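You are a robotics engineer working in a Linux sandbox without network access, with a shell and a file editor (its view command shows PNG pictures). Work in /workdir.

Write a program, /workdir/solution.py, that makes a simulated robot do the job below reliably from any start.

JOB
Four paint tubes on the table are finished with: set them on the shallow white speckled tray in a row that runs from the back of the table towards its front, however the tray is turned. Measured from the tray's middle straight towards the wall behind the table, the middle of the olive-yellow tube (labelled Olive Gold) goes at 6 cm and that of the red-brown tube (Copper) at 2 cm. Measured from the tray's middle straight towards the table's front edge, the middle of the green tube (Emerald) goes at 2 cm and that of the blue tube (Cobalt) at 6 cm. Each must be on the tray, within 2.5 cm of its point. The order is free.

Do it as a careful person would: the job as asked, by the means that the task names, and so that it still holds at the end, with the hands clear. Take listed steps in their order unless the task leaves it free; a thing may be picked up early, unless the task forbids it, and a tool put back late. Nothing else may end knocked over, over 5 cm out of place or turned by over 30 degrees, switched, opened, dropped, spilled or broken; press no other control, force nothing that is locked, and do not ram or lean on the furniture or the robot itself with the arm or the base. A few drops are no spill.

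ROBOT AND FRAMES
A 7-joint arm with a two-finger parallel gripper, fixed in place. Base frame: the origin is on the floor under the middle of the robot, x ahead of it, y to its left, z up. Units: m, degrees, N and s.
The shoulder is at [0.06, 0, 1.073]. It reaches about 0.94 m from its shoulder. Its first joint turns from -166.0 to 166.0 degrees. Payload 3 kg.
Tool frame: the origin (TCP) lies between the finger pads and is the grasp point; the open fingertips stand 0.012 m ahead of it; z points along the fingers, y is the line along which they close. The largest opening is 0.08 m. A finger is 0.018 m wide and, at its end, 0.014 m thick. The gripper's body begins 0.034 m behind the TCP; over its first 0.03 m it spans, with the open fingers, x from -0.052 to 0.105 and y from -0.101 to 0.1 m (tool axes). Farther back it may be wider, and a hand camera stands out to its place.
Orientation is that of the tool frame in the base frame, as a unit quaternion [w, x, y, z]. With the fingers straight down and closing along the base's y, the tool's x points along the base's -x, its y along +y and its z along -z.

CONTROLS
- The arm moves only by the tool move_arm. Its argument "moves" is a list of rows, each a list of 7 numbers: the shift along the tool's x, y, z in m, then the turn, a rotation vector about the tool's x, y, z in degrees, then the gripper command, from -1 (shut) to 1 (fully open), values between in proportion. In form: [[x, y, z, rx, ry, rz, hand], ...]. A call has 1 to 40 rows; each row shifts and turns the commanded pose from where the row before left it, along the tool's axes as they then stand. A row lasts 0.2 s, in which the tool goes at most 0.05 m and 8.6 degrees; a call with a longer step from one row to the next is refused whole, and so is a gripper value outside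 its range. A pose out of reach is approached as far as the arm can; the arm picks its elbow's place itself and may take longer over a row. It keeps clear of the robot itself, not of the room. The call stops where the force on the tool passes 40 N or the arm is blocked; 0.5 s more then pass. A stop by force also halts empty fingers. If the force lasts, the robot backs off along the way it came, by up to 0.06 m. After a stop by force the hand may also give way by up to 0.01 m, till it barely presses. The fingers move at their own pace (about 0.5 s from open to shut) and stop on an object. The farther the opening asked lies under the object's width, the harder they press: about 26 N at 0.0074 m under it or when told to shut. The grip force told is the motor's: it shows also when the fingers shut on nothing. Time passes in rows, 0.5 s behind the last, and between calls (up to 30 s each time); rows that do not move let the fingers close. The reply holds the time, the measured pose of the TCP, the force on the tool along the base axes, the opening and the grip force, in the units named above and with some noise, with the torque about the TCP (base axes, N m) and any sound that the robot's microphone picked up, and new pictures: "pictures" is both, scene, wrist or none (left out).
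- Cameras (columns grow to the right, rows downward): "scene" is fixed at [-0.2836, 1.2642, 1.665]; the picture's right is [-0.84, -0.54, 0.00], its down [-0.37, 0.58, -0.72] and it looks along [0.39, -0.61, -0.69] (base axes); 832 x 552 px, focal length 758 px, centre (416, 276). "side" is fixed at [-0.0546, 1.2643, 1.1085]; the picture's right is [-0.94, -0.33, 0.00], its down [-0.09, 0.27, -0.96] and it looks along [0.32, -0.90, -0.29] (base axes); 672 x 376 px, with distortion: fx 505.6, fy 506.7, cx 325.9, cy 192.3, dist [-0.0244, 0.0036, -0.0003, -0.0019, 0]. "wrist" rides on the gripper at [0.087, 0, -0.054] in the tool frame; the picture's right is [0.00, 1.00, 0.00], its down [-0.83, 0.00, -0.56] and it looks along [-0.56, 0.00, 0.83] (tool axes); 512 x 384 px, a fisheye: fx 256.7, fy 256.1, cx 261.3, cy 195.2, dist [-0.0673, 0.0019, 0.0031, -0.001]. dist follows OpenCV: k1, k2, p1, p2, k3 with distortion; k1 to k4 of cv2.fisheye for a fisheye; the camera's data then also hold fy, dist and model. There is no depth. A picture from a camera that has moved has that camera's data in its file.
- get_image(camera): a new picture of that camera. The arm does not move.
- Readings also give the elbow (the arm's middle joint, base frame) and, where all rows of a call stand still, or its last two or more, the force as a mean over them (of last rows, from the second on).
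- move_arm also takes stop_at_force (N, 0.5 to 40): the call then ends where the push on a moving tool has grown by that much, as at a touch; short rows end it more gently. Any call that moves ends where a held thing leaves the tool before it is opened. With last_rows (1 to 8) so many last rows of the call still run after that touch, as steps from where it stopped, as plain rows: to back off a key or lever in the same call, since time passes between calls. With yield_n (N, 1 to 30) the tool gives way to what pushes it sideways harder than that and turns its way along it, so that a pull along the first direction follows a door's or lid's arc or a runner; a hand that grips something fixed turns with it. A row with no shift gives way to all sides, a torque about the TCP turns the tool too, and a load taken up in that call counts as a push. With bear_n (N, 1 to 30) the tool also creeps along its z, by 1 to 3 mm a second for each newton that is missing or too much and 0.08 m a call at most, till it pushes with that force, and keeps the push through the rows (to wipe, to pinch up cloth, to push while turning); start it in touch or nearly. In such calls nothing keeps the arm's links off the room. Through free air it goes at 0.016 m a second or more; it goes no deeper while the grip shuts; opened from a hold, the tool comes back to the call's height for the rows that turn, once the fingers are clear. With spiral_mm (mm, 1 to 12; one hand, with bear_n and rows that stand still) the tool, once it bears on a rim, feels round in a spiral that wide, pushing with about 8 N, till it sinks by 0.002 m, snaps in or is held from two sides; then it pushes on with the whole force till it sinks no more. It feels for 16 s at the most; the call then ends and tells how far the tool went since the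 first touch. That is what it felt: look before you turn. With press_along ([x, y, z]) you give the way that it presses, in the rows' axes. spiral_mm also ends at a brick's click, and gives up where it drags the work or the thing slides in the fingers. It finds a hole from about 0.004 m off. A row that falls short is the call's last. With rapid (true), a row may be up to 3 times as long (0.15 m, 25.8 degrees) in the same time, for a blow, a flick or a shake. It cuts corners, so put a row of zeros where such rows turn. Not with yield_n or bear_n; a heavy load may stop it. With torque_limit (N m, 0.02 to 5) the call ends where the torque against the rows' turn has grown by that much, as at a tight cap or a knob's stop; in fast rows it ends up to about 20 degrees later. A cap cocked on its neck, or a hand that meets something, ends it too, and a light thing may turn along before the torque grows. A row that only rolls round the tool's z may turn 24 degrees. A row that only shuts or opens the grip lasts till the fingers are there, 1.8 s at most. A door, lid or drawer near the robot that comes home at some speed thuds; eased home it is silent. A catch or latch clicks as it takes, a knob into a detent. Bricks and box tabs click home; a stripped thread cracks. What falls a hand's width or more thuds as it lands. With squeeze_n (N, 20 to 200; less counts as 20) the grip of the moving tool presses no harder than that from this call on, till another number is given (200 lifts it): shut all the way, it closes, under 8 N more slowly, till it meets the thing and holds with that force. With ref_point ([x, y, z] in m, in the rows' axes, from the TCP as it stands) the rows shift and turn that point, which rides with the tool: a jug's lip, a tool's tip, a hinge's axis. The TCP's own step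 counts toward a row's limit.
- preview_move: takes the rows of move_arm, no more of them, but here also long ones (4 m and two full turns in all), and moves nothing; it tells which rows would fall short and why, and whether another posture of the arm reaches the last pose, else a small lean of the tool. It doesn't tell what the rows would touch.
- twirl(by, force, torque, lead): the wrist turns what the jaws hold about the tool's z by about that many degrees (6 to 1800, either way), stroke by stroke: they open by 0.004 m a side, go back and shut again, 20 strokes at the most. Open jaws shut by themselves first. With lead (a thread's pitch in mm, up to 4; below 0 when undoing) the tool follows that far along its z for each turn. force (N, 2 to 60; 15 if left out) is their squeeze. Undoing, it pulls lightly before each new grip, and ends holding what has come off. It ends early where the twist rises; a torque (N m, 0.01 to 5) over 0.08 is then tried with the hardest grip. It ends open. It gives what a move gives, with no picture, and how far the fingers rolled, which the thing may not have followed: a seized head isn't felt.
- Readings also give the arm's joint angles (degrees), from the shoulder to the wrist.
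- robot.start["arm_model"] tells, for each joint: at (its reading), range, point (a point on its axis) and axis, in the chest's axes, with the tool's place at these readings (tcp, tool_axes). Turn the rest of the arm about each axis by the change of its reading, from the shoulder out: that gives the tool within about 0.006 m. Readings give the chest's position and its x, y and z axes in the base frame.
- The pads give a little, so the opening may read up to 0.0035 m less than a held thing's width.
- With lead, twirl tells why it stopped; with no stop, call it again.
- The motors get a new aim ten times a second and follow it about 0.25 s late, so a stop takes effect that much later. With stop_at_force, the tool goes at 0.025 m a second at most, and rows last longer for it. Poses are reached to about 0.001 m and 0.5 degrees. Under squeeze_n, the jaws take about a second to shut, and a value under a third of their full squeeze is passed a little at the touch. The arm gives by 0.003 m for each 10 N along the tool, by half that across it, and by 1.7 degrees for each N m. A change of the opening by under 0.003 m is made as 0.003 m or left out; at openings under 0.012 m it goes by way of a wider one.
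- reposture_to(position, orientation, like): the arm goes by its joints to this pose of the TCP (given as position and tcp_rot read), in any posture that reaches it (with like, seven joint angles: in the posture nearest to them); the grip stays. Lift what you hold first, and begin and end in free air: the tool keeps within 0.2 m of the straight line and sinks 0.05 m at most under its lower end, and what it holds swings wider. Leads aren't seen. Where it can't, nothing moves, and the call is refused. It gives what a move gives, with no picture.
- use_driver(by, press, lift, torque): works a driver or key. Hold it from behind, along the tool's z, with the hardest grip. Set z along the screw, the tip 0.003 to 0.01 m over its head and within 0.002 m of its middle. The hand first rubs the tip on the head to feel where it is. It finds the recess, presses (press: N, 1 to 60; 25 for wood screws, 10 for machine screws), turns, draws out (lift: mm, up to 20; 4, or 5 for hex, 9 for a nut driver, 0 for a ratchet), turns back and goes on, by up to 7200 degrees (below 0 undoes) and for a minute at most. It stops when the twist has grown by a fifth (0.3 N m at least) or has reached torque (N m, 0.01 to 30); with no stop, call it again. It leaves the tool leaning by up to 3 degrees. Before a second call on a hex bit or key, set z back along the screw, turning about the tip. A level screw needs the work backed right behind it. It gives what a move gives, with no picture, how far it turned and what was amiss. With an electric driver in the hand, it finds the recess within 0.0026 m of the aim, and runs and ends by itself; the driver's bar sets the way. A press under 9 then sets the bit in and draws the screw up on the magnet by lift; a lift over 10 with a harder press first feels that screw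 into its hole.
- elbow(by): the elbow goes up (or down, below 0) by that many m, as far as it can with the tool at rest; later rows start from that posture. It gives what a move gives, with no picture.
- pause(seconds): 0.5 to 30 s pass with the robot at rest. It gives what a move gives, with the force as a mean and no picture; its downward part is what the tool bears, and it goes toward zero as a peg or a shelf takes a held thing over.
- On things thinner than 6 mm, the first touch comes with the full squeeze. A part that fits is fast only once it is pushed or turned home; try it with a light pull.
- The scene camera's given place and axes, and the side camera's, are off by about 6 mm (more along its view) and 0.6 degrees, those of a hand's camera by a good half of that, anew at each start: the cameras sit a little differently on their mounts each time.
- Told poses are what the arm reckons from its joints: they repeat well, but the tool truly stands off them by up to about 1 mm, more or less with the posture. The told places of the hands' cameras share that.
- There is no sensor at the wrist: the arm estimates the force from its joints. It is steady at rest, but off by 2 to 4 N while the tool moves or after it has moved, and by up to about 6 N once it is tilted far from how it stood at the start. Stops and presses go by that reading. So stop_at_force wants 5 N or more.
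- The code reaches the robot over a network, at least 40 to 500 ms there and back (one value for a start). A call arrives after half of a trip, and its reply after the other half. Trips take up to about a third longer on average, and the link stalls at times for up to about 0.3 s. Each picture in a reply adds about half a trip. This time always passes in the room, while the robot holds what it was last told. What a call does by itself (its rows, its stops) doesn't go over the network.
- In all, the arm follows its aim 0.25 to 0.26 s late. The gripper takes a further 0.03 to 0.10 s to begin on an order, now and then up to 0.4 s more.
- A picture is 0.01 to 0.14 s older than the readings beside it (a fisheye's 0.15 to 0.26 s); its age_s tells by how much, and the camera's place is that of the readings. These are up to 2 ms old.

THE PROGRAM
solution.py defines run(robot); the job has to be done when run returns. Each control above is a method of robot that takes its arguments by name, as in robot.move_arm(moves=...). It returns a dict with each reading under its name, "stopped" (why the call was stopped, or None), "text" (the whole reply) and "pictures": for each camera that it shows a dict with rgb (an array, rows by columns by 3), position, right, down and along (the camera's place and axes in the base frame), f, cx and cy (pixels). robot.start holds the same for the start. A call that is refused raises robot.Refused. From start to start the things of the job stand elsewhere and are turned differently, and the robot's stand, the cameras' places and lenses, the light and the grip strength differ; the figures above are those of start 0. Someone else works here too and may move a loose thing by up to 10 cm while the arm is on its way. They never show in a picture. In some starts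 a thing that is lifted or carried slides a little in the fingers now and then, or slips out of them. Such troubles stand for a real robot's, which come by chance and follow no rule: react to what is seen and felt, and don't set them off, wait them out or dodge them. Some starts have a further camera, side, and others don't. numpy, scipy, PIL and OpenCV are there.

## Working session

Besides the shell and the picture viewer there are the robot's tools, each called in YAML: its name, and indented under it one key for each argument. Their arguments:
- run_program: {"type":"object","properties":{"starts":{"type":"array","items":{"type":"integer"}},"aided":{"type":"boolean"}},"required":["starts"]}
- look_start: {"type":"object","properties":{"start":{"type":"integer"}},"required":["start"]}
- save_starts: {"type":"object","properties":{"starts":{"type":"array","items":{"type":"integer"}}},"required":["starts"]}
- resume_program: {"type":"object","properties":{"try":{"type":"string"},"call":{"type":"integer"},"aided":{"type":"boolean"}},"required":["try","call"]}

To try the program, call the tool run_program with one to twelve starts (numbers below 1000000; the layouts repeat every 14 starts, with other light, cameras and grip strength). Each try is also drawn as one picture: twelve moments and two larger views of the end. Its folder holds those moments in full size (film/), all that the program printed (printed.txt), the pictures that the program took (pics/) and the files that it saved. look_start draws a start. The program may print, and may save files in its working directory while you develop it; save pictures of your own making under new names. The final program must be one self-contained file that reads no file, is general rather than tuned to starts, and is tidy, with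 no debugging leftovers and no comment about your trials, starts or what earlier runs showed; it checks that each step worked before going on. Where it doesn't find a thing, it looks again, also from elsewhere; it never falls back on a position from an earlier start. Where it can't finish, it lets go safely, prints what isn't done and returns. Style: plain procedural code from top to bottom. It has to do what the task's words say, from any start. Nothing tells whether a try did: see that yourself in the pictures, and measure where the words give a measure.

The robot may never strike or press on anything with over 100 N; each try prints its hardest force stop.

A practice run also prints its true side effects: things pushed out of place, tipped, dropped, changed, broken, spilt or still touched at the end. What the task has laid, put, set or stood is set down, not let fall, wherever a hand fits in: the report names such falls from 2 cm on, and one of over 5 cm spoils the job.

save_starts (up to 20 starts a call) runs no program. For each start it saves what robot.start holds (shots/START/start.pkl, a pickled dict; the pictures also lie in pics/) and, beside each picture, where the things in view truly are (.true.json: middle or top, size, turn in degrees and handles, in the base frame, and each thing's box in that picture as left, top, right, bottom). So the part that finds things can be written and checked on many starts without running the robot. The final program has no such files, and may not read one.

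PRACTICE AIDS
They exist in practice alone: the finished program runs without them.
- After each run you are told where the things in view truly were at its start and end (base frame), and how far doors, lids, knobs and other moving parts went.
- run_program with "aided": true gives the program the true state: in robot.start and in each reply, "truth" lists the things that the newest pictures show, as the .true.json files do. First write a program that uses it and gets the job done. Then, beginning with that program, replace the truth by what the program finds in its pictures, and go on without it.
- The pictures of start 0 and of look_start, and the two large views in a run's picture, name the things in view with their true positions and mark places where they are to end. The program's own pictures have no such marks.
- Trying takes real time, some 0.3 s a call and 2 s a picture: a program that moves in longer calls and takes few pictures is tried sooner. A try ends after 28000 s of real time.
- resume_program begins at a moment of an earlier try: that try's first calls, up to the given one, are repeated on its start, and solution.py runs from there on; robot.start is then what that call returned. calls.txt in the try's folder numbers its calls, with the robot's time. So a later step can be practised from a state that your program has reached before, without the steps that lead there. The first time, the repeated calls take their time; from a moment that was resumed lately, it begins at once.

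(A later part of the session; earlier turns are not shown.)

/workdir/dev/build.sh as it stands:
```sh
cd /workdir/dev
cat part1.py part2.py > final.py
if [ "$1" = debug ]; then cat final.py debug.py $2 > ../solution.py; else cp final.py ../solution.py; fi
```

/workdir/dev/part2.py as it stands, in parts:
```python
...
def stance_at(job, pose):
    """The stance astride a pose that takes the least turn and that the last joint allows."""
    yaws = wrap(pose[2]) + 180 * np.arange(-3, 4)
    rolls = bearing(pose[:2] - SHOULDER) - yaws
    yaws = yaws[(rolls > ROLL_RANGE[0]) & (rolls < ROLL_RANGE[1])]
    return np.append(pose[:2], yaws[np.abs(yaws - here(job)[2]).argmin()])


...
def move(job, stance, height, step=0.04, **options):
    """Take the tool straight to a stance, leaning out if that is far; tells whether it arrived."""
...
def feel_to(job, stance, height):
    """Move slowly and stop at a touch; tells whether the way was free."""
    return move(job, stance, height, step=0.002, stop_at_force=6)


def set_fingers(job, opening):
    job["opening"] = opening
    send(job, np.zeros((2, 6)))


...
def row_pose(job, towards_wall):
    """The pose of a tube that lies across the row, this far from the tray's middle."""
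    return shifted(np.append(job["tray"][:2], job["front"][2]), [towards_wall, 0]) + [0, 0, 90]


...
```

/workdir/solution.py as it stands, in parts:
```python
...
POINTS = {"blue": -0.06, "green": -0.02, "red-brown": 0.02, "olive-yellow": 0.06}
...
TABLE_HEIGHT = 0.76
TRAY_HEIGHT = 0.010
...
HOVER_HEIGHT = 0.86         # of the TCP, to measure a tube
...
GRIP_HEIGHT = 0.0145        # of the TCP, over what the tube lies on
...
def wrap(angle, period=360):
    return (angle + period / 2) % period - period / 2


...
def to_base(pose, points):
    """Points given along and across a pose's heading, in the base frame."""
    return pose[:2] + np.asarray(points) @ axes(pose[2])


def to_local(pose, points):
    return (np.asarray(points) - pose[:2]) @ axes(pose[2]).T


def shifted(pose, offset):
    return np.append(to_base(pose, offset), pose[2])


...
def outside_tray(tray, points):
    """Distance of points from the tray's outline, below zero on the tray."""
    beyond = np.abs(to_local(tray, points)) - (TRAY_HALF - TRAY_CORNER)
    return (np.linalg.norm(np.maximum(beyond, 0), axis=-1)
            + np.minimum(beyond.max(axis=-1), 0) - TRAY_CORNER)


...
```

```bash
cd /workdir && cat dev/part2.py
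```

```text
# ---------------------------------------------------------------- the arm
# A stance is the TCP's [x, y, yaw]; the fingers close across the yaw.
# The dict 'job' holds the robot, its last reading and what is known of the table.

def upright(yaw):
    return Rotation.from_euler("z", yaw, degrees=True) * Rotation.from_quat([0, 1, 0, 0])


def tool_rotation(job):
    return Rotation.from_quat(np.roll(job["reading"]["tcp_rot"], -1))


def tool_height(job):
    return job["reading"]["position"][2]


def here(job):
    """The present stance, its yaw counted as the last joint is wound."""
    point = np.array(job["reading"]["position"][:2])
    wound = bearing(point - SHOULDER) - job["reading"]["joint angles"][6]
    yaw = bearing(tool_rotation(job).apply([0, 1, 0])) - 90
    return np.append(point, wound + wrap(yaw - wound))


def stance_at(job, pose):
    """The stance astride a pose that takes the least turn and that the last joint allows."""
    yaws = wrap(pose[2]) + 180 * np.arange(-3, 4)
    rolls = bearing(pose[:2] - SHOULDER) - yaws
    yaws = yaws[(rolls > ROLL_RANGE[0]) & (rolls < ROLL_RANGE[1])]
    return np.append(pose[:2], yaws[np.abs(yaws - here(job)[2]).argmin()])


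def send(job, steps, **options):
    """Run rows of shifts and turns with the present opening; tells whether they ran to the end."""
    rows = [[*map(float, step), float(job["opening"] / 0.04 - 1)] for step in steps]
    for first in range(0, len(rows), 40):
        job["reading"] = job["robot"].move_arm(moves=rows[first:first + 40], **options)
        if job["reading"]["stopped"]:
            return False
    return True


def move(job, stance, height, step=0.04, **options):
    """Take the tool straight to a stance, leaning out if that is far; tells whether it arrived."""
    start, rotation = here(job), tool_rotation(job)
    way = np.append(stance[:2] - start[:2], height - tool_height(job))
    roll = stance[2] - start[2]
    lean = np.clip((distance(stance, SHOULDER) - UPRIGHT_REACH) / 0.2, 0, 0.28)
    first_lean = (rotation * upright(start[2]).inv()).as_rotvec()
    more_lean = lean * np.append(unit(bearing(stance[:2] - SHOULDER) - 90), 0) - first_lean
    turn = abs(roll) + np.degrees(np.linalg.norm(more_lean))
    count, steps = int(max(np.linalg.norm(way) / step, turn / 8)) + 1, []
    for part in np.arange(1, count + 1) / count:
        turned = Rotation.from_rotvec(first_lean + part * more_lean) * upright(start[2] + part * roll)
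        steps.append([*rotation.inv().apply(way / count), *np.degrees((rotation.inv() * turned).as_rotvec())])
        rotation = turned
    return send(job, steps, **options) and distance(here(job), stance) < 0.005


def feel_to(job, stance, height):
    """Move slowly and stop at a touch; tells whether the way was free."""
    return move(job, stance, height, step=0.002, stop_at_force=6)


def set_fingers(job, opening):
    job["opening"] = opening
    send(job, np.zeros((2, 6)))


def loosen_fingers(job):
    """Open just enough to leave a tube, so as not to push its neighbours."""
    set_fingers(job, job["reading"]["gripper_width"] + 0.005)


def holding(job):
    return job["opening"] == 0 and job["reading"]["gripper_width"] > 0.012


def let_go(job):
    """Set down by touch what the hand holds, and rise; tells whether something was set down."""
    stance = here(job)
    touch_height = support_height(job["tray"], stance[:2]) + GRIP_HEIGHT
    for _ in range(2):  # a tube that hangs askew touches early with one end
        if holding(job) and tool_height(job) > touch_height + 0.005:
            feel_to(job, stance, TABLE_HEIGHT + 0.008)
    held = holding(job)
    if held:
        loosen_fingers(job)
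    if tool_height(job) < HOVER_HEIGHT:
        move(job, stance, HOVER_HEIGHT, step=0.02)
    return held


# ---------------------------------------------------------------- looking

def look(job, cameras):
    """Pictures from the arm at rest, by camera."""
    send(job, np.zeros((1, 6)), pictures=cameras)
    shifts = {"wrist": job["camera shift"] @ axes(here(job)[2]), "scene": (0, 0)}
    return {camera: prepare(picture, shifts[camera])
            for camera, picture in job["reading"]["pictures"].items() if camera in shifts}


def look_from(job, viewpoint, height):
    job["opening"] = 0.08
    move(job, stance_at(job, viewpoint), height)
    return look(job, "both")


def viewpoints(pose):
    """Where to search from: over the pose, then along an arc to both sides of it."""
    azimuths = bearing(pose[:2] - SHOULDER) + np.array([-20, -40, -60, 0, 20, 40, 60])
    return [pose] + [np.append(SHOULDER + 0.62 * unit(azimuth), azimuth - 90) for azimuth in azimuths]


def spot_tray(job, pictures):
    tray = find_tray(pictures["wrist"], here(job)[:2], 0.35)
    return find_tray(pictures["scene"], SHOULDER, 1.0) if tray is None else tray


def stand_over_tray(job, tray):
    """Follow the tray with the hand till it is seen right below; gives the pictures, or None."""
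    for _ in range(3):
        if tray is None:
            break
        pictures = look_from(job, tray + [0, 0, 90], VIEW_HEIGHT)
        tray = find_tray(pictures["wrist"], tray[:2], 0.2)
        if tray is None:
            tray = spot_tray(job, pictures)
        elif distance(tray, here(job)) < 0.035:
            job["tray"] = tray
            return pictures
    return None


def view_tray(job):
    """Measure the tray from above, searching for it if need be; gives the pictures, or None."""
    pictures = stand_over_tray(job, job["tray"])
    for viewpoint in viewpoints(here(job)):
        if pictures is None:
            pictures = stand_over_tray(job, spot_tray(job, look_from(job, viewpoint, SEARCH_HEIGHT)))
    if pictures is None:
        print("The tray is not to be seen.")
    return pictures


def align_camera(job):
    """Find how the hand camera sits on its mount, from views of the tray half a turn apart.

    Gives those two pictures, or None where there is no tray.
    """
    for _ in range(3):
        if view_tray(job) is None:
            return None
        first = here(job)
        free_turns = bearing(first[:2] - SHOULDER) - np.array(ROLL_RANGE) - first[2]
        second = first + [0, 0, np.clip(max(free_turns, key=abs), -180, 180)]
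        pictures, trays = [], []
        for stance in (second, first):
            move(job, stance, VIEW_HEIGHT)
            pictures.append(look(job, "wrist")["wrist"])
            trays.append(find_tray(pictures[-1], stance[:2], 0.2))
        if all(tray is not None for tray in trays) and distance(trays[1], job["tray"]) < 0.003:
            shift = (trays[0] - trays[1])[:2] @ np.linalg.inv(axes(first[2]) - axes(second[2]))
            if np.linalg.norm(shift) < 0.015:
                job["camera shift"] = shift
                for picture, stance in zip(pictures, (second, first)):
                    picture["position"][:2] += shift @ axes(stance[2])
                break
    return pictures


def survey(job):
    """Find the tray, the way to the wall and the tubes; tells whether the work can begin."""
    scene = prepare(job["reading"]["pictures"]["scene"])
    job["tray"] = find_tray(scene, SHOULDER, 1.0)
    pictures = align_camera(job)
    if pictures is None:
        return False
    job["front"] = find_front_edge(pictures, job["tray"])
    for viewpoint in viewpoints(here(job)):
        if job["front"] is None:
            job["front"] = find_front_edge(look_from(job, viewpoint, SEARCH_HEIGHT).values(), job["tray"])
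    if job["front"] is None:
        print("The table's front edge is not to be seen.")
        return False
    job["tubes"] = find_tubes(scene, job["tray"][:2], 0.5, job["tray"], job["front"])
    return True


def note_tubes(job, pictures):
    """Keep the poses of the tubes in the pictures; gives those of the hand and the scene camera."""
    near = find_tubes(pictures["wrist"], here(job)[:2], 0.3, job["tray"], job["front"])
    far = {}
    if "scene" in pictures and len(near) < len(POINTS):
        far = find_tubes(pictures["scene"], job["tray"][:2], 0.5, job["tray"], job["front"])
    job["tubes"].update({**far, **near})
    return near, far


def hover_over(job, name):
    """Follow a tube with the hand till it is seen right below; tells whether it is."""
    job["opening"] = 0.08
    for _ in range(4):
        expected = job["tubes"][name]
        move(job, shifted(stance_at(job, expected), [0.025, 0]), HOVER_HEIGHT)
        near, _ = note_tubes(job, look(job, "wrist"))
        if name not in near:
            return False
        if distance(near[name], expected) < 0.008 and abs(wrap(near[name][2] - expected[2], 180)) < 15:
            return True
    return False


def seek_tube(job, name):
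    """Get the hand over a tube, searching for it if need be; tells whether it was found."""
    if name in job["tubes"] and hover_over(job, name):
        return True
    for viewpoint in viewpoints(here(job)):
        near, far = note_tubes(job, look_from(job, viewpoint, SEARCH_HEIGHT))
        if (name in near or name in far) and hover_over(job, name):
            return True
    print(f"The {name} tube is not to be seen.")
    job["tubes"].pop(name, None)
    return False


# ---------------------------------------------------------------- planning

def row_pose(job, towards_wall):
    """The pose of a tube that lies across the row, this far from the tray's middle."""
    return shifted(np.append(job["tray"][:2], job["front"][2]), [towards_wall, 0]) + [0, 0, 90]


def row_stretch(job):
    """The row is stretched a little, as far as the tray allows, to let the fingers in."""
    return max(stretch for stretch in np.linspace(0.925, 1.075, 7)
               if outside_tray(job["tray"], row_pose(job, stretch * POINTS["blue"])[:2]) < -0.012)


def place_for(job, name):
    """Where a tube is set down: a little farther back where it would press on an overhang."""
    stretch = row_stretch(job)
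    foremost = row_pose(job, stretch * POINTS["blue"])
    setback = np.clip(0.014 - to_local(job["front"], foremost[:2])[0], 0, 0.006)
    return row_pose(job, stretch * POINTS[name] + setback)


def beside(job, pose, along):
    """The pose shifted along its heading, and kept well clear of the table's front edge."""
    pose = shifted(pose, [along, 0])
    pose[:2] += max(0.07 - to_local(job["front"], pose[:2])[0], 0) * unit(job["front"][2])
    return pose


def gaps(job, name, points):
    """How far the points keep from each of the other tubes."""
    return {other: outside_tube(tube, points).min() for other, tube in job["tubes"].items() if other != name}


def in_the_way(job, name, pose):
    """The other tubes that leave no room for this one and the fingers at the pose."""
    half_width = 0.04 * row_stretch(job) - 0.02
    lane = to_base(pose, square_grid(1, 0.2).reshape(-1, 2) * [0.05, half_width])
    return [other for other, gap in gaps(job, name, lane).items() if gap < 0]


def next_move(job):
    """The tube to move next and its goal, or None. One that blocks a place may be laid aside."""
    movable = sorted((name for name in POINTS if job["attempts"][name] < MOST_ATTEMPTS),
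                     key=lambda name: job["attempts"][name] // 4)
    waiting = [name for name in movable if name not in job["placed"]]
    blocking = [other for name in waiting for other in in_the_way(job, name, place_for(job, name))
                if other in movable]
    options = [(name, place_for(job, name)) for name in waiting + blocking]
    options += [(name, beside(job, place_for(job, name), along)) for name in blocking for along in (0.16, -0.16)]
    return next((option for option in options if not in_the_way(job, *option)), None)


def plan_grip(job, name):
    """The stance and opening that leave the fingers most room, or None where other tubes leave none."""
    best, plan = -np.inf, None
    for along in [*np.roll([0.010, 0.018, 0.002], -job["attempts"][name]), -0.008]:
        grip = shifted(job["tubes"][name], [along, 0])
        for play in (0.020, 0.013, 0.007):
            opening = 2 * tube_half_width(along - 0.009) + play
            fingers = to_base(grip, [(corner, side * (opening / 2 + depth)) for corner in (-0.009, 0, 0.009)
                                     for side in (-1, 1) for depth in (0, 0.008, 0.016)])
            merit = min([0.002, *gaps(job, name, fingers).values()])
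            if merit < -0.003:
                continue
            if outside_tray(job["tray"], grip[:2]) >= 0 and outside_tray(job["tray"], fingers).min() < 0.001:
                merit = along - 1  # a finger will stop on the tray: the thickest part holds best then
            if merit > best:
                best, plan = merit, (stance_at(job, grip), opening)
    return plan


# ---------------------------------------------------------------- the work

def inspect(job):
    """Look at the tray and strike off the tubes that aren't in their places; False with no tray."""
    pictures = view_tray(job)
    if pictures is None:
        job["placed"] = []
        return False
    near, _ = note_tubes(job, pictures)
    job["placed"] = [name for name in job["placed"]
                     if (name in near or hover_over(job, name))
                     and distance(job["tubes"][name], row_pose(job, POINTS[name])) < TOLERANCE
                     and outside_tray(job["tray"], job["tubes"][name][:2]) < -0.005]
    return True


def push_clear(job, name):
    """Slide a tube out from beside another, lengthwise, with the shut fingers against its cap."""
    tube = job["tubes"][name]
    behind_cap = stance_at(job, shifted(tube, [0.066, 0]) + [0, 0, 90])
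    height = TABLE_HEIGHT + TRAY_HEIGHT + GRIP_HEIGHT + 0.002
    set_fingers(job, 0)
    safe = to_local(job["front"], to_base(tube, [-0.058, 0]))[0] > 0.03 or abs(wrap(tube[2] - job["front"][2])) > 80
    if safe and move(job, behind_cap, HOVER_HEIGHT) and feel_to(job, behind_cap, height):
        feel_to(job, np.append(tube[:2], behind_cap[2]), height)


def pick_up(job, stance, opening):
    """Grip the tube at the stance and lift it a little; tells whether it is held."""
    job["opening"] = opening
    if not move(job, stance, CARRY_HEIGHT + 0.005):
        return False
    if not feel_to(job, stance, support_height(job["tray"], stance[:2]) + GRIP_HEIGHT):
        move(job, stance, tool_height(job) + 0.001)  # so that the fingers drag nothing as they shut
    set_fingers(job, 0)
    if not holding(job) or job["reading"]["gripper_width"] > 0.03:
        loosen_fingers(job)
        return False
    return move(job, stance, CARRY_HEIGHT, step=0.02) and holding(job)


def carry(job, stance):
    """Carry the tube low and in from the side, so not over the others; tells whether it arrived."""
    entry = beside(job, stance, np.clip(to_local(stance, here(job)[:2])[0], -0.11, 0.11))
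    return all(move(job, stop, CARRY_HEIGHT, step=0.02) and holding(job) for stop in (entry, stance))


def tray_has_stayed(job):
    """Check the tray from close by, unless such a doubt has already been cleared from above."""
    if job["doubted tray"] is not None and distance(job["doubted tray"], job["tray"]) < 0.004:
        return True
    tray, fitting, shown = fit_tray(look(job, "wrist")["wrist"], job["tray"])
    if fitting >= 0.5 * shown and distance(tray, job["tray"]) < 0.012:
        return True
    job["doubted tray"] = job["tray"]
    return False


def bring(job, name, goal):
    """Take the tube below the hand to its goal, or put it back if the tray is no longer there."""
    job["placed"] = [other for other in job["placed"] if other != name]
    plan, arrived = plan_grip(job, name), False
    if plan is None:
        push_clear(job, name)
    elif pick_up(job, *plan):
        origin = here(job)
        middle = to_local(origin, job["tubes"][name][:2])
        arrived = carry(job, shifted(stance_at(job, goal), -middle)) and tray_has_stayed(job)
        if holding(job) and not arrived:
            carry(job, origin)
        job["tubes"][name] = shifted(here(job), middle)
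    if let_go(job) and arrived:
        job["placed"].append(name)
    else:
        print(f"The {name} tube did not get to its goal in this attempt.")


def run(robot):
    job = {"robot": robot, "reading": robot.start, "opening": 0.08, "camera shift": np.zeros(2),
           "tray": None, "doubted tray": None, "front": None, "tubes": {}, "placed": [],
           "attempts": dict.fromkeys(POINTS, 0)}
    try:
        ready = survey(job)
        while ready and inspect(job) and (chosen := next_move(job)):
            name, goal = chosen
            if seek_tube(job, name):
                bring(job, name, goal)
                job["attempts"][name] += 1
            else:
                job["attempts"][name] += MOST_ATTEMPTS // 2
    except robot.Refused as refusal:
        print(f"The robot refused a call: {refusal}")
        if job["tray"] is not None:
            let_go(job)
    missing = [name for name in POINTS if name not in job["placed"]]
    if missing:
        print("Not done. These tubes are not in their places:", ", ".join(missing))
    else:
        print("Done: all four tubes lie in their places on the tray.")
```

```bash
cd /workdir && cat dev/debug.py && cat dev/stress.py && ls && ls dev
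```

```text
# ======== development wrapper
import pickle as _pk
_LOG = []
_run, _send, _bring, _inspect, _survey, _hover, _stayed = run, send, bring, inspect, survey, hover_over, tray_has_stayed
_T = {}
def _truth(job):
    return job["reading"].get("truth") or []
def send(job, steps, **o):
    ok = _send(job, steps, **o)
    r = job["reading"]
    if r.get("pictures"): _LOG.append(("look", r))
    if r["stopped"] and not ("force on the tool changed" in r["stopped"] and holding(job) and 0.782 < r["position"][2] < 0.787): print("  stop t=%.1f" % r["time"], r["position"], r["gripper_width"], r["contact_force"], r["stopped"][:40])
    for t in _truth(job):
        if "wipes" in t["name"]:
            if "tray" in _T and np.linalg.norm(np.subtract(t["centre"], _T["tray"]["centre"])) > 0.004 and job["opening"] != 0.0001:
                print("  TRAY MOVED", r["time"], _T["tray"]["centre"], t["centre"], t["yaw"], r["position"])
            _T["tray"] = t
    return ok
def survey(job):
    ok = _survey(job)
    print("survey", ok, "shift", job["camera shift"].round(4), "front", None if job["front"] is None else job["front"].round(3), list(job["tubes"]))
    return ok
def hover_over(job, name):
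    before = job["tubes"][name]
    ok = _hover(job, name)
    tubes = [t for t in _truth(job) if t["name"] == "paint tube"]
    p = job["tubes"][name]
    e = ""
    if tubes:
        t = min(tubes, key=lambda t: np.linalg.norm(p[:2] - t["centre"][:2]))
        e = (to_local(p, t["centre"][:2]) * 1000).round(1), round(wrap(t["yaw"] + 90 - p[2]), 1)
    if not ok or distance(p, before) > 0.03 or (tubes and (abs(e[0][1]) > 3 or abs(e[0][0]) > 5)):
        print("  hover", name, ok, p.round(3), "moved %.3f" % distance(p, before), e)
    return ok
def tray_has_stayed(job):
    ok = _stayed(job)
    if not ok: print("  TRAY NOT STAYED")
    return ok
def run(robot):
    _LOG.append(("start", robot.start))
    try:
        _run(robot)
    finally:
        _pk.dump(_LOG, open("log.pkl", "wb"))


# ======== development stress prelude
_run2 = run
class _Proxy:
    def __init__(s, robot, start, blind=False, refuse=None):
        s.r, s.start, s.Refused, s.blind, s.refuse, s.n = robot, start, robot.Refused, blind, refuse, 0
        s.fix(start)
    def fix(s, r):
        if s.blind and "scene" in (r.get("pictures") or {}):
            r["pictures"]["scene"]["rgb"] = np.zeros_like(r["pictures"]["scene"]["rgb"])
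        return r
    def move_arm(s, **k):
        if k["moves"][0][6] == -1: s.n += 1
        if s.n == s.refuse:
            s.n += 1
            return s.r.move_arm(moves=[[0.3, 0, 0, 0, 0, 0, -1]])
        return s.fix(s.r.move_arm(**k))
def _put(job, name, along, aside, turn, drop=0):
    """along: towards the wall; aside: towards table +x"""
    row = np.append(job["tray"][:2], job["front"][2])
    goal = shifted(row, [along, -aside]) + [0, 0, 90 + turn]
    for _ in range(4):
        seek_tube(job, name); tube = job["tubes"][name]
        if not pick_up(job, *plan_grip(job, name)): let_go(job); continue
        st = shifted(stance_at(job, goal), -to_local(here(job), tube[:2]))
        move(job, st, 0.825, step=0.02)
        job["tubes"][name] = goal
        if drop:
            move(job, st, drop, step=0.01); set_fingers(job, 0.028)
        let_go(job); return
def _true_tray(job):
    look(job, "both")
    t = [t for t in job["reading"]["truth"] if "wipes" in t["name"]][0]
    return np.array([*t["centre"][:2], t["yaw"] + 90])
def _push(job, tray, a, b):
    job["opening"] = 0.0001
    p = stance_at(job, shifted(tray, a)); q = np.append(to_base(tray, b), p[2])
    move(job, p, 0.83); move(job, p, 0.775, step=0.015, stop_at_force=8); move(job, q, 0.775, step=0.008); move(job, q, 0.86)
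def _turn(job, by):
    first = _true_tray(job)[2]
    for i in range(14):
        tray = _true_tray(job)
        if wrap(tray[2] - first) > by - 5: break
        s = 1 if i % 2 else -1
        _push(job, tray, [0.07 * s, -0.092 * s], [0.07 * s, -0.055 * s])
    print("turned tray", tray)
def run(robot):
    global hover_over, pick_up, inspect
    c = [t for t in robot.start["truth"] if "wipes" in t["name"]][0]["centre"]
    case = {(261, 633): "pair", (193, 498): "touch", (262, 581): "cross", (238, 580): "turn90", (138, 647): "blind", (197, 675): "triple",
            (143, 712): "fake", (224, 694): "refuse", (250, 576): "tablepair", (501, 196): "hidden", (554, 270): "push"}[(round(c[0] * 1000), round(c[1] * 1000))]
    print("CASE", case)
    job = {"robot": robot, "reading": robot.start, "opening": 0.08, "camera shift": np.zeros(2),
           "tray": None, "doubted tray": None, "front": None, "tubes": {}, "placed": [], "attempts": dict.fromkeys(POINTS, 0)}
    home = np.append(here(job), tool_height(job))
    if case in ("swap", "touch", "cross", "turn90", "turn35", "far", "hidden", "pair", "triple", "tablepair"): _survey(job)
    if case == "swap":
        for n in POINTS: _put(job, n, -POINTS[n] * 1.075, 0, 0)
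    if case == "touch":
        _put(job, "green", 0.01, 0, 0); _put(job, "red-brown", 0.036, 0.005, 0, drop=0.803)
        _put(job, "olive-yellow", 0.04, -0.0835, 90, drop=0.79); _put(job, "blue", -0.02, 0.07, 40)
    if case == "cross":
        _put(job, "blue", 0.02, 0, 0); _put(job, "olive-yellow", 0.02, 0.0, 65)
        _put(job, "green", 0.115, 0.0, 0, drop=0.79)
    if case in ("pair", "triple"):
        _put(job, "blue", -0.06, 0, 0); _put(job, "green", -0.015, 0.004, 0)
        if case == "triple": _put(job, "red-brown", 0.03, -0.006, 0)
        row = np.append(job["tray"][:2], job["front"][2]); job["opening"] = 0.0001
        a = stance_at(job, shifted(row, [0.065 if case == "triple" else 0.02, 0]) + [0, 0, 90]); b = np.append(to_base(row, [0.005 if case == "triple" else -0.015, 0]), a[2])
        move(job, a, 0.86); move(job, a, 0.785, step=0.01); move(job, b, 0.785, step=0.005); move(job, a, 0.8); move(job, a, 0.86)
    if case == "tablepair":
        seek_tube(job, "olive-yellow"); t = job["tubes"]["olive-yellow"]; job["opening"] = 0.0001
        a = stance_at(job, t); a[:2] += 0.035 * unit(job["front"][2]); b = a.copy(); b[:2] -= 0.092 * unit(job["front"][2])
        move(job, a, 0.86); move(job, a, 0.775, step=0.01); move(job, b, 0.775, step=0.005); move(job, a, 0.8); move(job, a, 0.86)
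    if case == "turn90": _turn(job, 90)
    if case == "turn35": _turn(job, 35)
    if case == "far":
        _put(job, "red-brown", 0.075, 0.25, 20); _put(job, "olive-yellow", 0.155, -0.13, -10)
    if case == "hidden":
        _put(job, "green", 0.05, -0.40, 70); _put(job, "blue", 0.17, 0.33, -50)
    if case == "fake":
        h0, p0, n = hover_over, pick_up, [0, 0]
        def hover_over(job, name):
            n[0] += 1
            if n[0] == 1: job["tubes"][name] = shifted(job["tubes"][name], [-0.1, 0])
            if n[0] == 4: job["tubes"][name] = shifted(job["tubes"][name], [0.0, -0.1])
            return h0(job, name)
        def pick_up(job, stance, opening):
            n[1] += 1
            if n[1] == 1: stance = shifted(stance, [0, -0.028])
            if n[1] == 3: stance = shifted(stance, [0, -0.06])
            ok = p0(job, stance, opening)
            print("  pick", n[1], ok, job["reading"]["gripper_width"])
            return ok
    if case == "push":
        p0, n = hover_over, [0]
        def hover_over(job, name):
            n[0] += 1
            if n[0] == 3:
                _push(job, job["tray"] + [0, 0, 0], [-0.125 * 1, 0.0], [-0.06, 0.0]) if abs(wrap(job["tray"][2] - job["front"][2])) < 90 else _push(job, job["tray"], [0.125, 0.0], [0.06, 0.0])
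            return p0(job, name)
    job["opening"] = 0.08
    move(job, here(job), 0.95); move(job, home[:3], home[3]); look(job, "both")
    print("prelude ends", job["reading"]["time"], [(np.round(t["centre"], 3).tolist(), t["yaw"]) for t in job["reading"]["truth"] if t["name"] == "paint tube"])
    global bring
    def bring(job, name, goal):
        print("  bring", name, to_local(np.append(job["tray"][:2], job["front"][2]), goal[:2]).round(3), "t=%.0f" % job["reading"]["time"])
        if plan_grip(job, name) is None: print("  PUSH")
        return _bring(job, name, goal)
    _run2(_Proxy(robot, job["reading"], blind=case in ("blind", "hidden"), refuse=12 if case == "refuse" else None))
dev
pics
runs
shots
solution.py
start0
a.png
aided_v1.py
b.png
build.sh
data.py
debug.py
eval_edge.py
eval_false.py
eval_more.py
eval_rivals.py
eval_scene.py
eval_wrist.py
final.py
geo.py
o1.txt
o2.txt
part1.py
part2.py
scene_a.png
scene_b.png
scene_c.png
sil.py
stats.py
stress.py
v.py
wrist_all.png
```

```bash
cd /workdir && python - <<'EOF'
p='dev/part2.py'
s=open(p).read()
s=s.replace('''    return max(stretch for stretch in np.linspace(0.925, 1.075, 7)
               if outside_tray(job["tray"], row_pose(job, stretch * POINTS["blue"])[:2]) < -0.012)
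''','''    for stretch in np.linspace(1.075, 0.925, 7):
        if outside_tray(job["tray"], row_pose(job, stretch * POINTS["blue"])[:2]) < -0.012:
            break
    return stretch
''')
s=s.replace('''                merit = along - 1  # a finger will stop on the tray: the thickest part holds best then
''','''                merit = along - play - 1  # the tray is in a finger's way: keep close to the thick end
''')
s=s.replace('''    tube = job["tubes"][name]
    behind_cap = stance_at(job, shifted(tube, [0.066, 0]) + [0, 0, 90])
    height = TABLE_HEIGHT + TRAY_HEIGHT + GRIP_HEIGHT + 0.002
    set_fingers(job, 0)
    safe = to_local(job["front"], to_base(tube, [-0.058, 0]))[0] > 0.03 or abs(wrap(tube[2] - job["front"][2])) > 80
    if safe and move(job, behind_cap, HOVER_HEIGHT) and feel_to(job, behind_cap, height):
''','''    tube = job["tubes"][name]
    depth_before, depth_after = to_local(job["front"], to_base(tube, [(0, 0), (-0.058, 0)]))[:, 0]
    if depth_after < min(depth_before - 0.01, 0.03):
        return  # it might go over the table's front edge
    behind_cap = stance_at(job, shifted(tube, [0.066, 0]) + [0, 0, 90])
    height = TABLE_HEIGHT + TRAY_HEIGHT + GRIP_HEIGHT + 0.002
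    set_fingers(job, 0)
    if move(job, behind_cap, HOVER_HEIGHT) and feel_to(job, behind_cap, height):
''')
open(p,'w').write(s)
EOF
sh dev/build.sh debug stress.py && python -c "import ast;ast.parse(open('solution.py').read())" && grep -n "row_stretch\|depth_after\|play - 1" solution.py
```

```text
544:def row_stretch(job):
554:    stretch = row_stretch(job)
574:    half_width = 0.04 * row_stretch(job) - 0.02
604:                merit = along - play - 1  # the tray is in a finger's way: keep close to the thick end
629:    depth_before, depth_after = to_local(job["front"], to_base(tube, [(0, 0), (-0.058, 0)]))[:, 0]
630:    if depth_after < min(depth_before - 0.01, 0.03):
```

run_program:
  starts: [1,2,12,20]
  aided: true

```text
start 1: the program ran to its end; ended at 460 s after 234 calls; force stops 3, the hardest at 40 N; side effects: none; picture: runs/012_start1/film.png
truly, at the start (base frame, m): paint tube middle [0.011, 0.61, 0.767], turned 90.0 degrees; wipes tub lid middle [0.193, 0.498, 0.765], turned 0.0 degrees; paint tube middle [0.392, 0.603, 0.767], turned 93.0 degrees; paint tube middle [0.011, 0.51, 0.767], turned 90.0 degrees; paint tube middle [0.392, 0.506, 0.767], turned 94.0 degrees; tube cap middle [0.354, 0.503, 0.772], turned 94.0 degrees; tube cap middle [-0.027, 0.51, 0.772], turned 90.0 degrees; tube cap middle [0.354, 0.601, 0.772], turned 93.0 degrees; tube cap middle [-0.027, 0.61, 0.772], turned 90.0 degrees
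truly, at the end (base frame, m): paint tube middle [0.201, 0.56, 0.777], turned 93.0 degrees; wipes tub lid middle [0.201, 0.497, 0.765], turned -5.0 degrees; paint tube middle [0.195, 0.52, 0.777], turned 86.0 degrees; paint tube middle [0.195, 0.475, 0.777], turned 88.0 degrees; paint tube middle [0.195, 0.433, 0.777], turned 87.0 degrees; tube cap middle [0.157, 0.476, 0.782], turned 88.0 degrees; tube cap middle [0.157, 0.522, 0.782], turned 86.0 degrees; tube cap middle [0.163, 0.558, 0.782], turned 93.0 degrees; tube cap middle [0.156, 0.435, 0.782], turned 87.0 degrees
truly, parts that move: mixing flap turns from 0 (shut) to 184 (open) degrees: 184 at the start, 184 to 184 on the way, 184 at the end; paper tin lid turns from 0 (shut) to 150 (open) degrees: -0 at the start, -0 to -0 on the way, -0 at the end
-yellow [ 0.064 -0.   ] t=261
  stop t=268.0 [0.1039, 0.5181, 0.7822] 0.028 [-1.5, -0.5, 3.7] stopped in row 20: the force on the tool
The olive-yellow tube did not get to its goal in this attempt.
  bring olive-yellow [ 0.064 -0.   ] t=281
  stop t=287.1 [0.1052, 0.5208, 0.7821] 0.0283 [-1.3, -1.2, 1.0] stopped in row 21: the force on the tool
The olive-yellow tube did not get to its goal in this attempt.
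  bring olive-yellow [ 0.065 -0.   ] t=300
  stop t=306.6 [0.1087, 0.5247, 0.7821] 0.0283 [-1.5, -1.4, 2.5] stopped in row 22: the force on the tool
The olive-yellow tube did not get to its goal in this attempt.
  bring olive-yellow [ 0.064 -0.   ] t=320
  stop t=326.1 [0.111, 0.5271, 0.7822] 0.0276 [-1.7, 0.2, 2.8] stopped in row 22: the force on the tool
The olive-yellow tube did not get to its goal in this attempt.
  bring olive-yellow [ 0.065 -0.   ] t=339
  stop t=345.9 [0.1109, 0.5308, 0.7822] 0.0276 [-1.4, -0.4, 1.6] stopped in row 21: the force on the tool
The olive-yellow tube did not get to its goal in this attempt.
  bring olive-yellow [ 0.064 -0.   ] t=359
  stop t=365.9 [0.1119, 0.5322, 0.7822] 0.0276 [0.4, -1.4, 1.7] stopped in row 22: the force on the tool
The olive-yellow tube did not get to its goal in this attempt.
  bring olive-yellow [ 0.065 -0.   ] t=379
  stop t=385.2 [0.1114, 0.5357, 0.7823] 0.0283 [-0.9, 0.1, 1.4] stopped in row 21: the force on the tool
The olive-yellow tube did not get to its goal in this attempt.
  bring olive-yellow [ 0.064 -0.   ] t=398
  stop t=404.6 [0.1155, 0.5382, 0.7822] 0.028 [-1.1, 0.9, 1.9] stopped in row 22: the force on the tool
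  stop t=406.4 [0.116, 0.5393, 0.7908] 0.0 [0.5, -0.7, 4.1] stopped in row 2: the force on the tool 
The olive-yellow tube did not get to its goal in this attempt.
  bring olive-yellow [ 0.065 -0.   ] t=417
  stop t=423.5 [0.1157, 0.5379, 0.7823] 0.028 [0.2, -0.8, 0.4] stopped in row 21: the force on the tool
  stop t=425.3 [0.1174, 0.5383, 0.791] 0.0 [-0.7, -2.4, 4.5] stopped in row 1: the force on the tool 
The olive-yellow tube did not get to its goal in this attempt.
  bring olive-yellow [ 0.064 -0.   ] t=436
  stop t=442.8 [0.118, 0.541, 0.7821] 0.028 [-1.4, -0.1, 3.4] stopped in row 22: the force on the tool
  stop t=454.0 [0.1842, 0.5604, 0.7943] 0.0178 [-0.3, -0.1, 1.6] stopped in row 13: the force on the tool
  stop t=455.1 [0.1842, 0.5604, 0.7942] 0.0178 [-0.2, 0.0, 2.3] stopped in row 2: the force on the tool 
Done: all four tubes lie in their places on the tray.

start 2: the program ran to its end; ended at 263 s after 141 calls; force stops 0; side effects: none; picture: runs/012_start2/film.png
truly, at the start (base frame, m): paint tube middle [0.061, 0.66, 0.767], turned 90.0 degrees; wipes tub lid middle [0.262, 0.581, 0.765], turned 0.0 degrees; paint tube middle [0.442, 0.653, 0.767], turned 93.0 degrees; paint tube middle [0.061, 0.56, 0.767], turned 90.0 degrees; paint tube middle [0.442, 0.556, 0.767], turned 94.0 degrees; tube cap middle [0.023, 0.56, 0.772], turned 90.0 degrees; tube cap middle [0.404, 0.553, 0.772], turned 94.0 degrees; tube cap middle [0.023, 0.66, 0.772], turned 90.0 degrees; tube cap middle [0.404, 0.651, 0.772], turned 93.0 degrees
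truly, at the end (base frame, m): paint tube middle [0.263, 0.648, 0.777], turned -92.0 degrees; wipes tub lid middle [0.262, 0.582, 0.765], turned 0.0 degrees; paint tube middle [0.262, 0.604, 0.777], turned 89.0 degrees; paint tube middle [0.26, 0.561, 0.777], turned 87.0 degrees; paint tube middle [0.261, 0.519, 0.777], turned 89.0 degrees; tube cap middle [0.224, 0.604, 0.782], turned 89.0 degrees; tube cap middle [0.221, 0.563, 0.782], turned 87.0 degrees; tube cap middle [0.222, 0.52, 0.782], turned 89.0 degrees; tube cap middle [0.224, 0.649, 0.782], turned -92.0 degrees
truly, parts that move: mixing flap turns from 0 (shut) to 184 (open) degrees: 184 at the start, 184 to 184 on the way, 184 at the end; paper tin lid turns from 0 (shut) to 150 (open) degrees: -0 at the start, -0 to -0 on the way, -0 at the end
CASE cross
  stop t=57.0 [0.0543, 0.6612, 0.8146] 0.0 [-0.6, 1.3, 0.5] stopped in row 3: the held thing left th
  stop t=72.7 [0.1185, 0.6463, 0.8175] 0.0 [0.2, -0.2, 1.7] stopped in row 4: the held thing left th
prelude ends 98.8 [([0.103, 0.663, 0.767], 98.0), ([0.442, 0.653, 0.767], 93.0), ([0.253, 0.697, 0.767], 92.0), ([0.252, 0.603, 0.777], 92.0)]
survey True shift [ 0.0064 -0.0005] front [ 0.267  0.464 89.298] ['red-brown', 'olive-yellow', 'green']
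  bring blue [-0.064  0.   ] t=121
  stop t=129.5 [0.2444, 0.5992, 0.8156] 0.0 [1.5, 0.9, -0.1] stopped in row 1: the held thing left th
The blue tube did not get to its goal in this attempt.
  bring blue [-0.064  0.   ] t=136
  bring green [-0.022  0.   ] t=160
  stop t=167.2 [0.238, 0.6991, 0.7828] 0.0284 [0.2, -0.3, 1.5] stopped in row 23: the force on the tool
  stop t=177.2 [0.2449, 0.5608, 0.7948] 0.0178 [-0.8, -0.2, 1.5] stopped in row 13: the force on the tool
  stop t=178.6 [0.2448, 0.5608, 0.7948] 0.0178 [-1.3, 0.4, 2.3] stopped in row 3: the force on the tool 
  bring red-brown [ 0.022 -0.   ] t=190
  bring olive-yellow [ 0.064 -0.   ] t=220
  stop t=231.5 [0.1494, 0.6491, 0.8156] 0.0 [-1.1, 0.1, -0.3] stopped in row 1: the held thing left th
The olive-yellow tube did not get to its goal in this attempt.
  bring olive-yellow [ 0.064 -0.   ] t=240
Done: all four tubes lie in their places on the tray.

start 12: the program ran to its end; ended at 77 s after 38 calls; force stops 0; side effects: none; picture: runs/012_start12/film.png
truly, at the start (base frame, m): paint tube middle [0.011, 0.71, 0.767], turned 90.0 degrees; wipes tub lid middle [0.224, 0.694, 0.765], turned 0.0 degrees; paint tube middle [0.392, 0.703, 0.767], turned 93.0 degrees; paint tube middle [0.011, 0.61, 0.767], turned 90.0 degrees; paint tube middle [0.392, 0.606, 0.767], turned 94.0 degrees; tube cap middle [-0.027, 0.61, 0.772], turned 90.0 degrees; tube cap middle [-0.027, 0.71, 0.772], turned 90.0 degrees; steel ruler middle [-0.19, 0.81, 0.761], turned 2.0 degrees
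truly, at the end (base frame, m): paint tube middle [0.011, 0.71, 0.767], turned 90.0 degrees; wipes tub lid middle [0.224, 0.694, 0.765], turned 0.0 degrees; paint tube middle [0.392, 0.703, 0.767], turned 93.0 degrees; paint tube middle [0.225, 0.674, 0.777], turned 90.0 degrees; paint tube middle [0.223, 0.631, 0.777], turned 90.0 degrees; tube cap middle [0.186, 0.674, 0.782], turned 90.0 degrees; tube cap middle [0.185, 0.631, 0.782], turned 90.0 degrees; tube cap middle [0.354, 0.701, 0.772], turned 93.0 degrees; tube cap middle [-0.027, 0.71, 0.772], turned 90.0 degrees; half pan middle [0.177, 1.044, 0.769], turned 10.0 degrees; half pan middle [0.196, 1.05, 0.768], turned -2.0 degrees; clear plastic bag middle [0.182, 1.07, 0.77]; mixing flap middle [0.431, 1.009, 0.773], turned to 184.0 degrees (shut 0.0, open 184.0); half pan middle [0.166, 1.087, 0.769], turned 30.0 degrees; half pan middle [0.189, 1.093, 0.769], turned -13.0 degrees; half pan middle [0.383, 1.06, 0.77], turned -3.0 degrees
truly, parts that move: mixing flap turns from 0 (shut) to 184 (open) degrees: 184 at the start, 184 to 184 on the way, 184 at the end
CASE refuse
prelude ends 3.1 [([0.011, 0.71, 0.767], 90.0), ([0.392, 0.703, 0.767], 93.0), ([0.011, 0.61, 0.767], 90.0), ([0.392, 0.606, 0.767], 94.0)]
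survey True shift [-0.0023 -0.0009] front [ 0.243  0.514 89.879] ['olive-yellow', 'red-brown', 'green', 'blue']
  bring blue [-0.065  0.   ] t=28
  bring green [-0.021  0.   ] t=55
The robot refused a call: row 1 steps farther than a row can; nothing moved
Not done. These tubes are not in their places: green, red-brown, olive-yellow

start 20: the program ran to its end; ended at 168 s after 86 calls; force stops 0; side effects: wipes tub/cap was pushed out of place; picture: runs/012_start20/film.png
truly, at the start (base frame, m): paint tube middle [0.475, 0.53, 0.767], turned 45.0 degrees; wipes tub lid middle [0.554, 0.27, 0.765], turned -45.0 degrees; paint tube middle [0.739, 0.255, 0.767], turned 48.0 degrees; paint tube middle [0.404, 0.459, 0.767], turned 45.0 degrees; paint tube middle [0.671, 0.186, 0.767], turned 49.0 degrees; tube cap middle [0.641, 0.211, 0.772], turned 49.0 degrees
truly, at the end (base frame, m): paint tube middle [0.637, 0.351, 0.777], turned 45.0 degrees; wipes tub lid middle [0.591, 0.306, 0.765], turned -45.0 degrees; paint tube middle [0.607, 0.321, 0.777], turned -134.0 degrees; paint tube middle [0.577, 0.294, 0.777], turned 44.0 degrees; paint tube middle [0.548, 0.264, 0.777], turned 45.0 degrees; tube cap middle [0.551, 0.321, 0.782], turned 44.0 degrees; tube cap middle [0.58, 0.348, 0.782], turned -134.0 degrees; tube cap middle [0.52, 0.291, 0.782], turned 45.0 degrees; tube cap middle [0.61, 0.378, 0.782], turned 45.0 degrees
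truly, parts that move: mixing flap turns from 0 (shut) to 184 (open) degrees: 184 at the start, 184 to 184 on the way, 184 at the end; paper tin lid turns from 0 (shut) to 150 (open) degrees: -0 at the start, -0 to -0 on the way, -0 at the end
CASE push
prelude ends 2.6 [([0.475, 0.53, 0.767], 45.0), ([0.739, 0.255, 0.767], 48.0), ([0.404, 0.459, 0.767], 45.0), ([0.671, 0.186, 0.767], 49.0)]
survey True shift [-0.0024  0.0009] front [ 0.505  0.215 44.555] ['red-brown', 'blue', 'olive-yellow', 'green']
  bring blue [-0.06  0.  ] t=27
  bring green [-0.017 -0.   ] t=54
  bring red-brown [0.026 0.   ] t=93
  stop t=105.2 [0.641, 0.2199, 0.8146] 0.0 [1.0, -0.5, 0.9] stopped in row 1: the held thing left th
The red-brown tube did not get to its goal in this attempt.
  bring red-brown [0.021 0.   ] t=115
  bring olive-yellow [0.064 0.   ] t=144
Done: all four tubes lie in their places on the tray.
```

View /workdir/runs/012_start1/film.png

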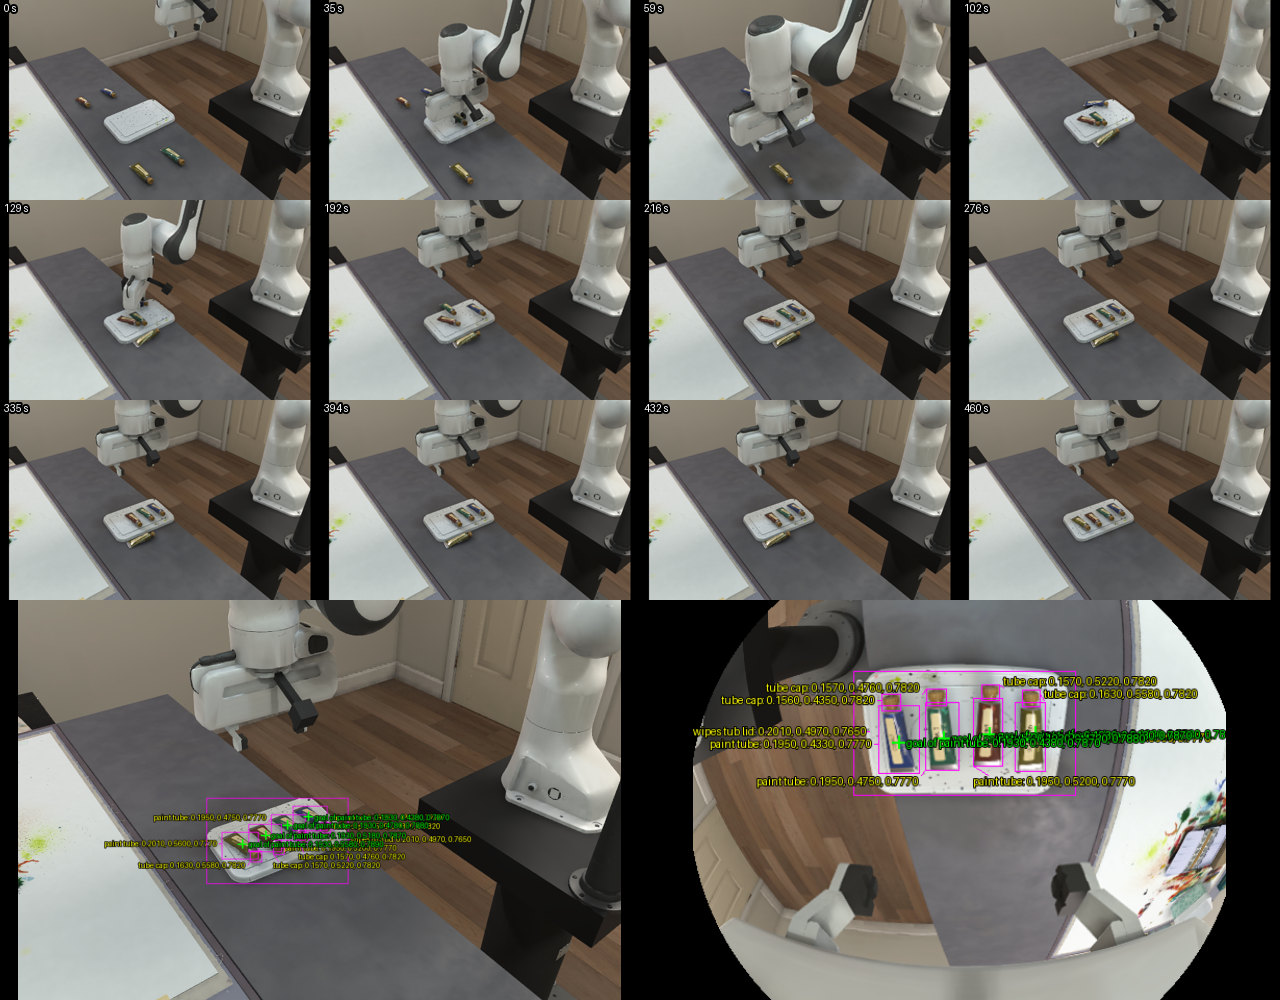

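```bash
cd /workdir && head -50 runs/012_start1/printed.txt | cut -c1-220; ls runs/012_start1 runs/012_start1/pics | head -80 | tr '\n' ' '
```

```text
CASE touch
  hover olive-yellow True [1.60e-02 6.09e-01 1.80e+02] moved 0.006 (array([ 5.1, -0.5]), np.float64(0.0))
  hover blue True [  0.398   0.506 184.5  ] moved 0.003 (array([ 5.6, -0.1]), np.float64(-0.5))
prelude ends 102.3 [([0.109, 0.529, 0.767], 180.0), ([0.195, 0.538, 0.777], 111.0), ([0.189, 0.505, 0.777], 88.0), ([0.259, 0.471, 0.777], 131.0)]
survey True shift [0.0026 0.0018] front [ 0.249  0.412 89.975] ['red-brown', 'green', 'olive-yellow', 'blue']
  bring blue [-0.065  0.   ] t=123
  bring green [-0.021  0.   ] t=147
  PUSH
  stop t=159.8 [0.1271, 0.5085, 0.7891] 0.0 [-0.5, -0.3, 0.5] stopped in row 37: the force on the tool
The green tube did not get to its goal in this attempt.
  bring green [-0.021  0.   ] t=167
  PUSH
The green tube did not get to its goal in this attempt.
  bring green [-0.021  0.   ] t=195
  bring red-brown [ 0.022 -0.   ] t=218
  bring olive-yellow [ 0.064 -0.   ] t=242
  stop t=249.0 [0.1033, 0.517, 0.7823] 0.0283 [-2.0, -0.2, 2.6] stopped in row 21: the force on the tool
  stop t=250.8 [0.1015, 0.5194, 0.791] 0.0 [-2.1, 0.6, 2.4] stopped in row 1: the force on the tool 
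The olive-yellow tube did not get to its goal in this attempt.
  bring olive-yellow [ 0.064 -0.   ] t=261
  stop t=268.0 [0.1039, 0.5181, 0.7822] 0.028 [-1.5, -0.5, 3.7] stopped in row 20: the force on the tool
The olive-yellow tube did not get to its goal in this attempt.
  bring olive-yellow [ 0.064 -0.   ] t=281
  stop t=287.1 [0.1052, 0.5208, 0.7821] 0.0283 [-1.3, -1.2, 1.0] stopped in row 21: the force on the tool
The olive-yellow tube did not get to its goal in this attempt.
  bring olive-yellow [ 0.065 -0.   ] t=300
  stop t=306.6 [0.1087, 0.5247, 0.7821] 0.0283 [-1.5, -1.4, 2.5] stopped in row 22: the force on the tool
The olive-yellow tube did not get to its goal in this attempt.
  bring olive-yellow [ 0.064 -0.   ] t=320
  stop t=326.1 [0.111, 0.5271, 0.7822] 0.0276 [-1.7, 0.2, 2.8] stopped in row 22: the force on the tool
The olive-yellow tube did not get to its goal in this attempt.
  bring olive-yellow [ 0.065 -0.   ] t=339
  stop t=345.9 [0.1109, 0.5308, 0.7822] 0.0276 [-1.4, -0.4, 1.6] stopped in row 21: the force on the tool
The olive-yellow tube did not get to its goal in this attempt.
  bring olive-yellow [ 0.064 -0.   ] t=359
  stop t=365.9 [0.1119, 0.5322, 0.7822] 0.0276 [0.4, -1.4, 1.7] stopped in row 22: the force on the tool
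The olive-yellow tube did not get to its goal in this attempt.
  bring olive-yellow [ 0.065 -0.   ] t=379
  stop t=385.2 [0.1114, 0.5357, 0.7823] 0.0283 [-0.9, 0.1, 1.4] stopped in row 21: the force on the tool
The olive-yellow tube did not get to its goal in this attempt.
  bring olive-yellow [ 0.064 -0.   ] t=398
  stop t=404.6 [0.1155, 0.5382, 0.7822] 0.028 [-1.1, 0.9, 1.9] stopped in row 22: the force on the tool
  stop t=406.4 [0.116, 0.5393, 0.7908] 0.0 [0.5, -0.7, 4.1] stopped in row 2: the force on the tool 
The olive-yellow tube did not get to its goal in this attempt.
  bring olive-yellow [ 0.065 -0.   ] t=417
  stop t=423.5 [0.1157, 0.5379, 0.7823] 0.028 [0.2, -0.8, 0.4] stopped in row 21: the force on the tool
  stop t=425.3 [0.1174, 0.5383, 0.791] 0.0 [-0.7, -2.4, 4.5] stopped in row 1: the force on the tool 
The olive-yellow tube did not get to its goal in this attempt.
  bring olive-yellow [ 0.064 -0.   ] t=436
  stop t=442.8 [0.118, 0.541, 0.7821] 0.028 [-1.4, -0.1, 3.4] stopped in row 22: the force on the tool
runs/012_start1: calls.txt film film.png log.pkl pics printed.txt solution.py  runs/012_start1/pics: 000_scene.json 000_scene.png 000_side.json 000_side.png 000_wrist.json 000_wrist.png 002_scene.json 002_scene.png 002_wrist.json 002_wrist.png 005_wrist.json 005_wrist.png 008_wrist.json 008_wrist.png 010_wrist.json 010_wrist.png 023_wrist.json 023_wrist.png 026_wrist.json 026_wrist.png 039_wrist.json 039_wrist.png 052_wrist.json 052_wrist.png 066_scene.json 066_scene.png 066_wrist.json 066_wrist.png 068_scene.json 068_scene.png 068_wrist.json 068_wrist.png 070_wrist.json 070_wrist.png 073_wrist.json 073_wrist.png 076_scene.json 076_scene.png 076_wrist.json 076_wrist.png 078_wrist.json 078_wrist.png 086_wrist.json 086_wrist.png 092_scene.json 092_scene.png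 092_wrist.json 092_wrist.png 094_wrist.json 094_wrist.png 101_scene.json 101_scene.png 101_wrist.json 101_wrist.png 103_wrist.json 103_wrist.png 112_scene.json 112_scene.png 112_wrist.json 112_wrist.png 114_wrist.json 114_wrist.png 122_wrist.json 122_wrist.png 128_scene.json 128_scene.png 128_wrist.json 128_wrist.png 130_wrist.json 130_wrist.png 
```

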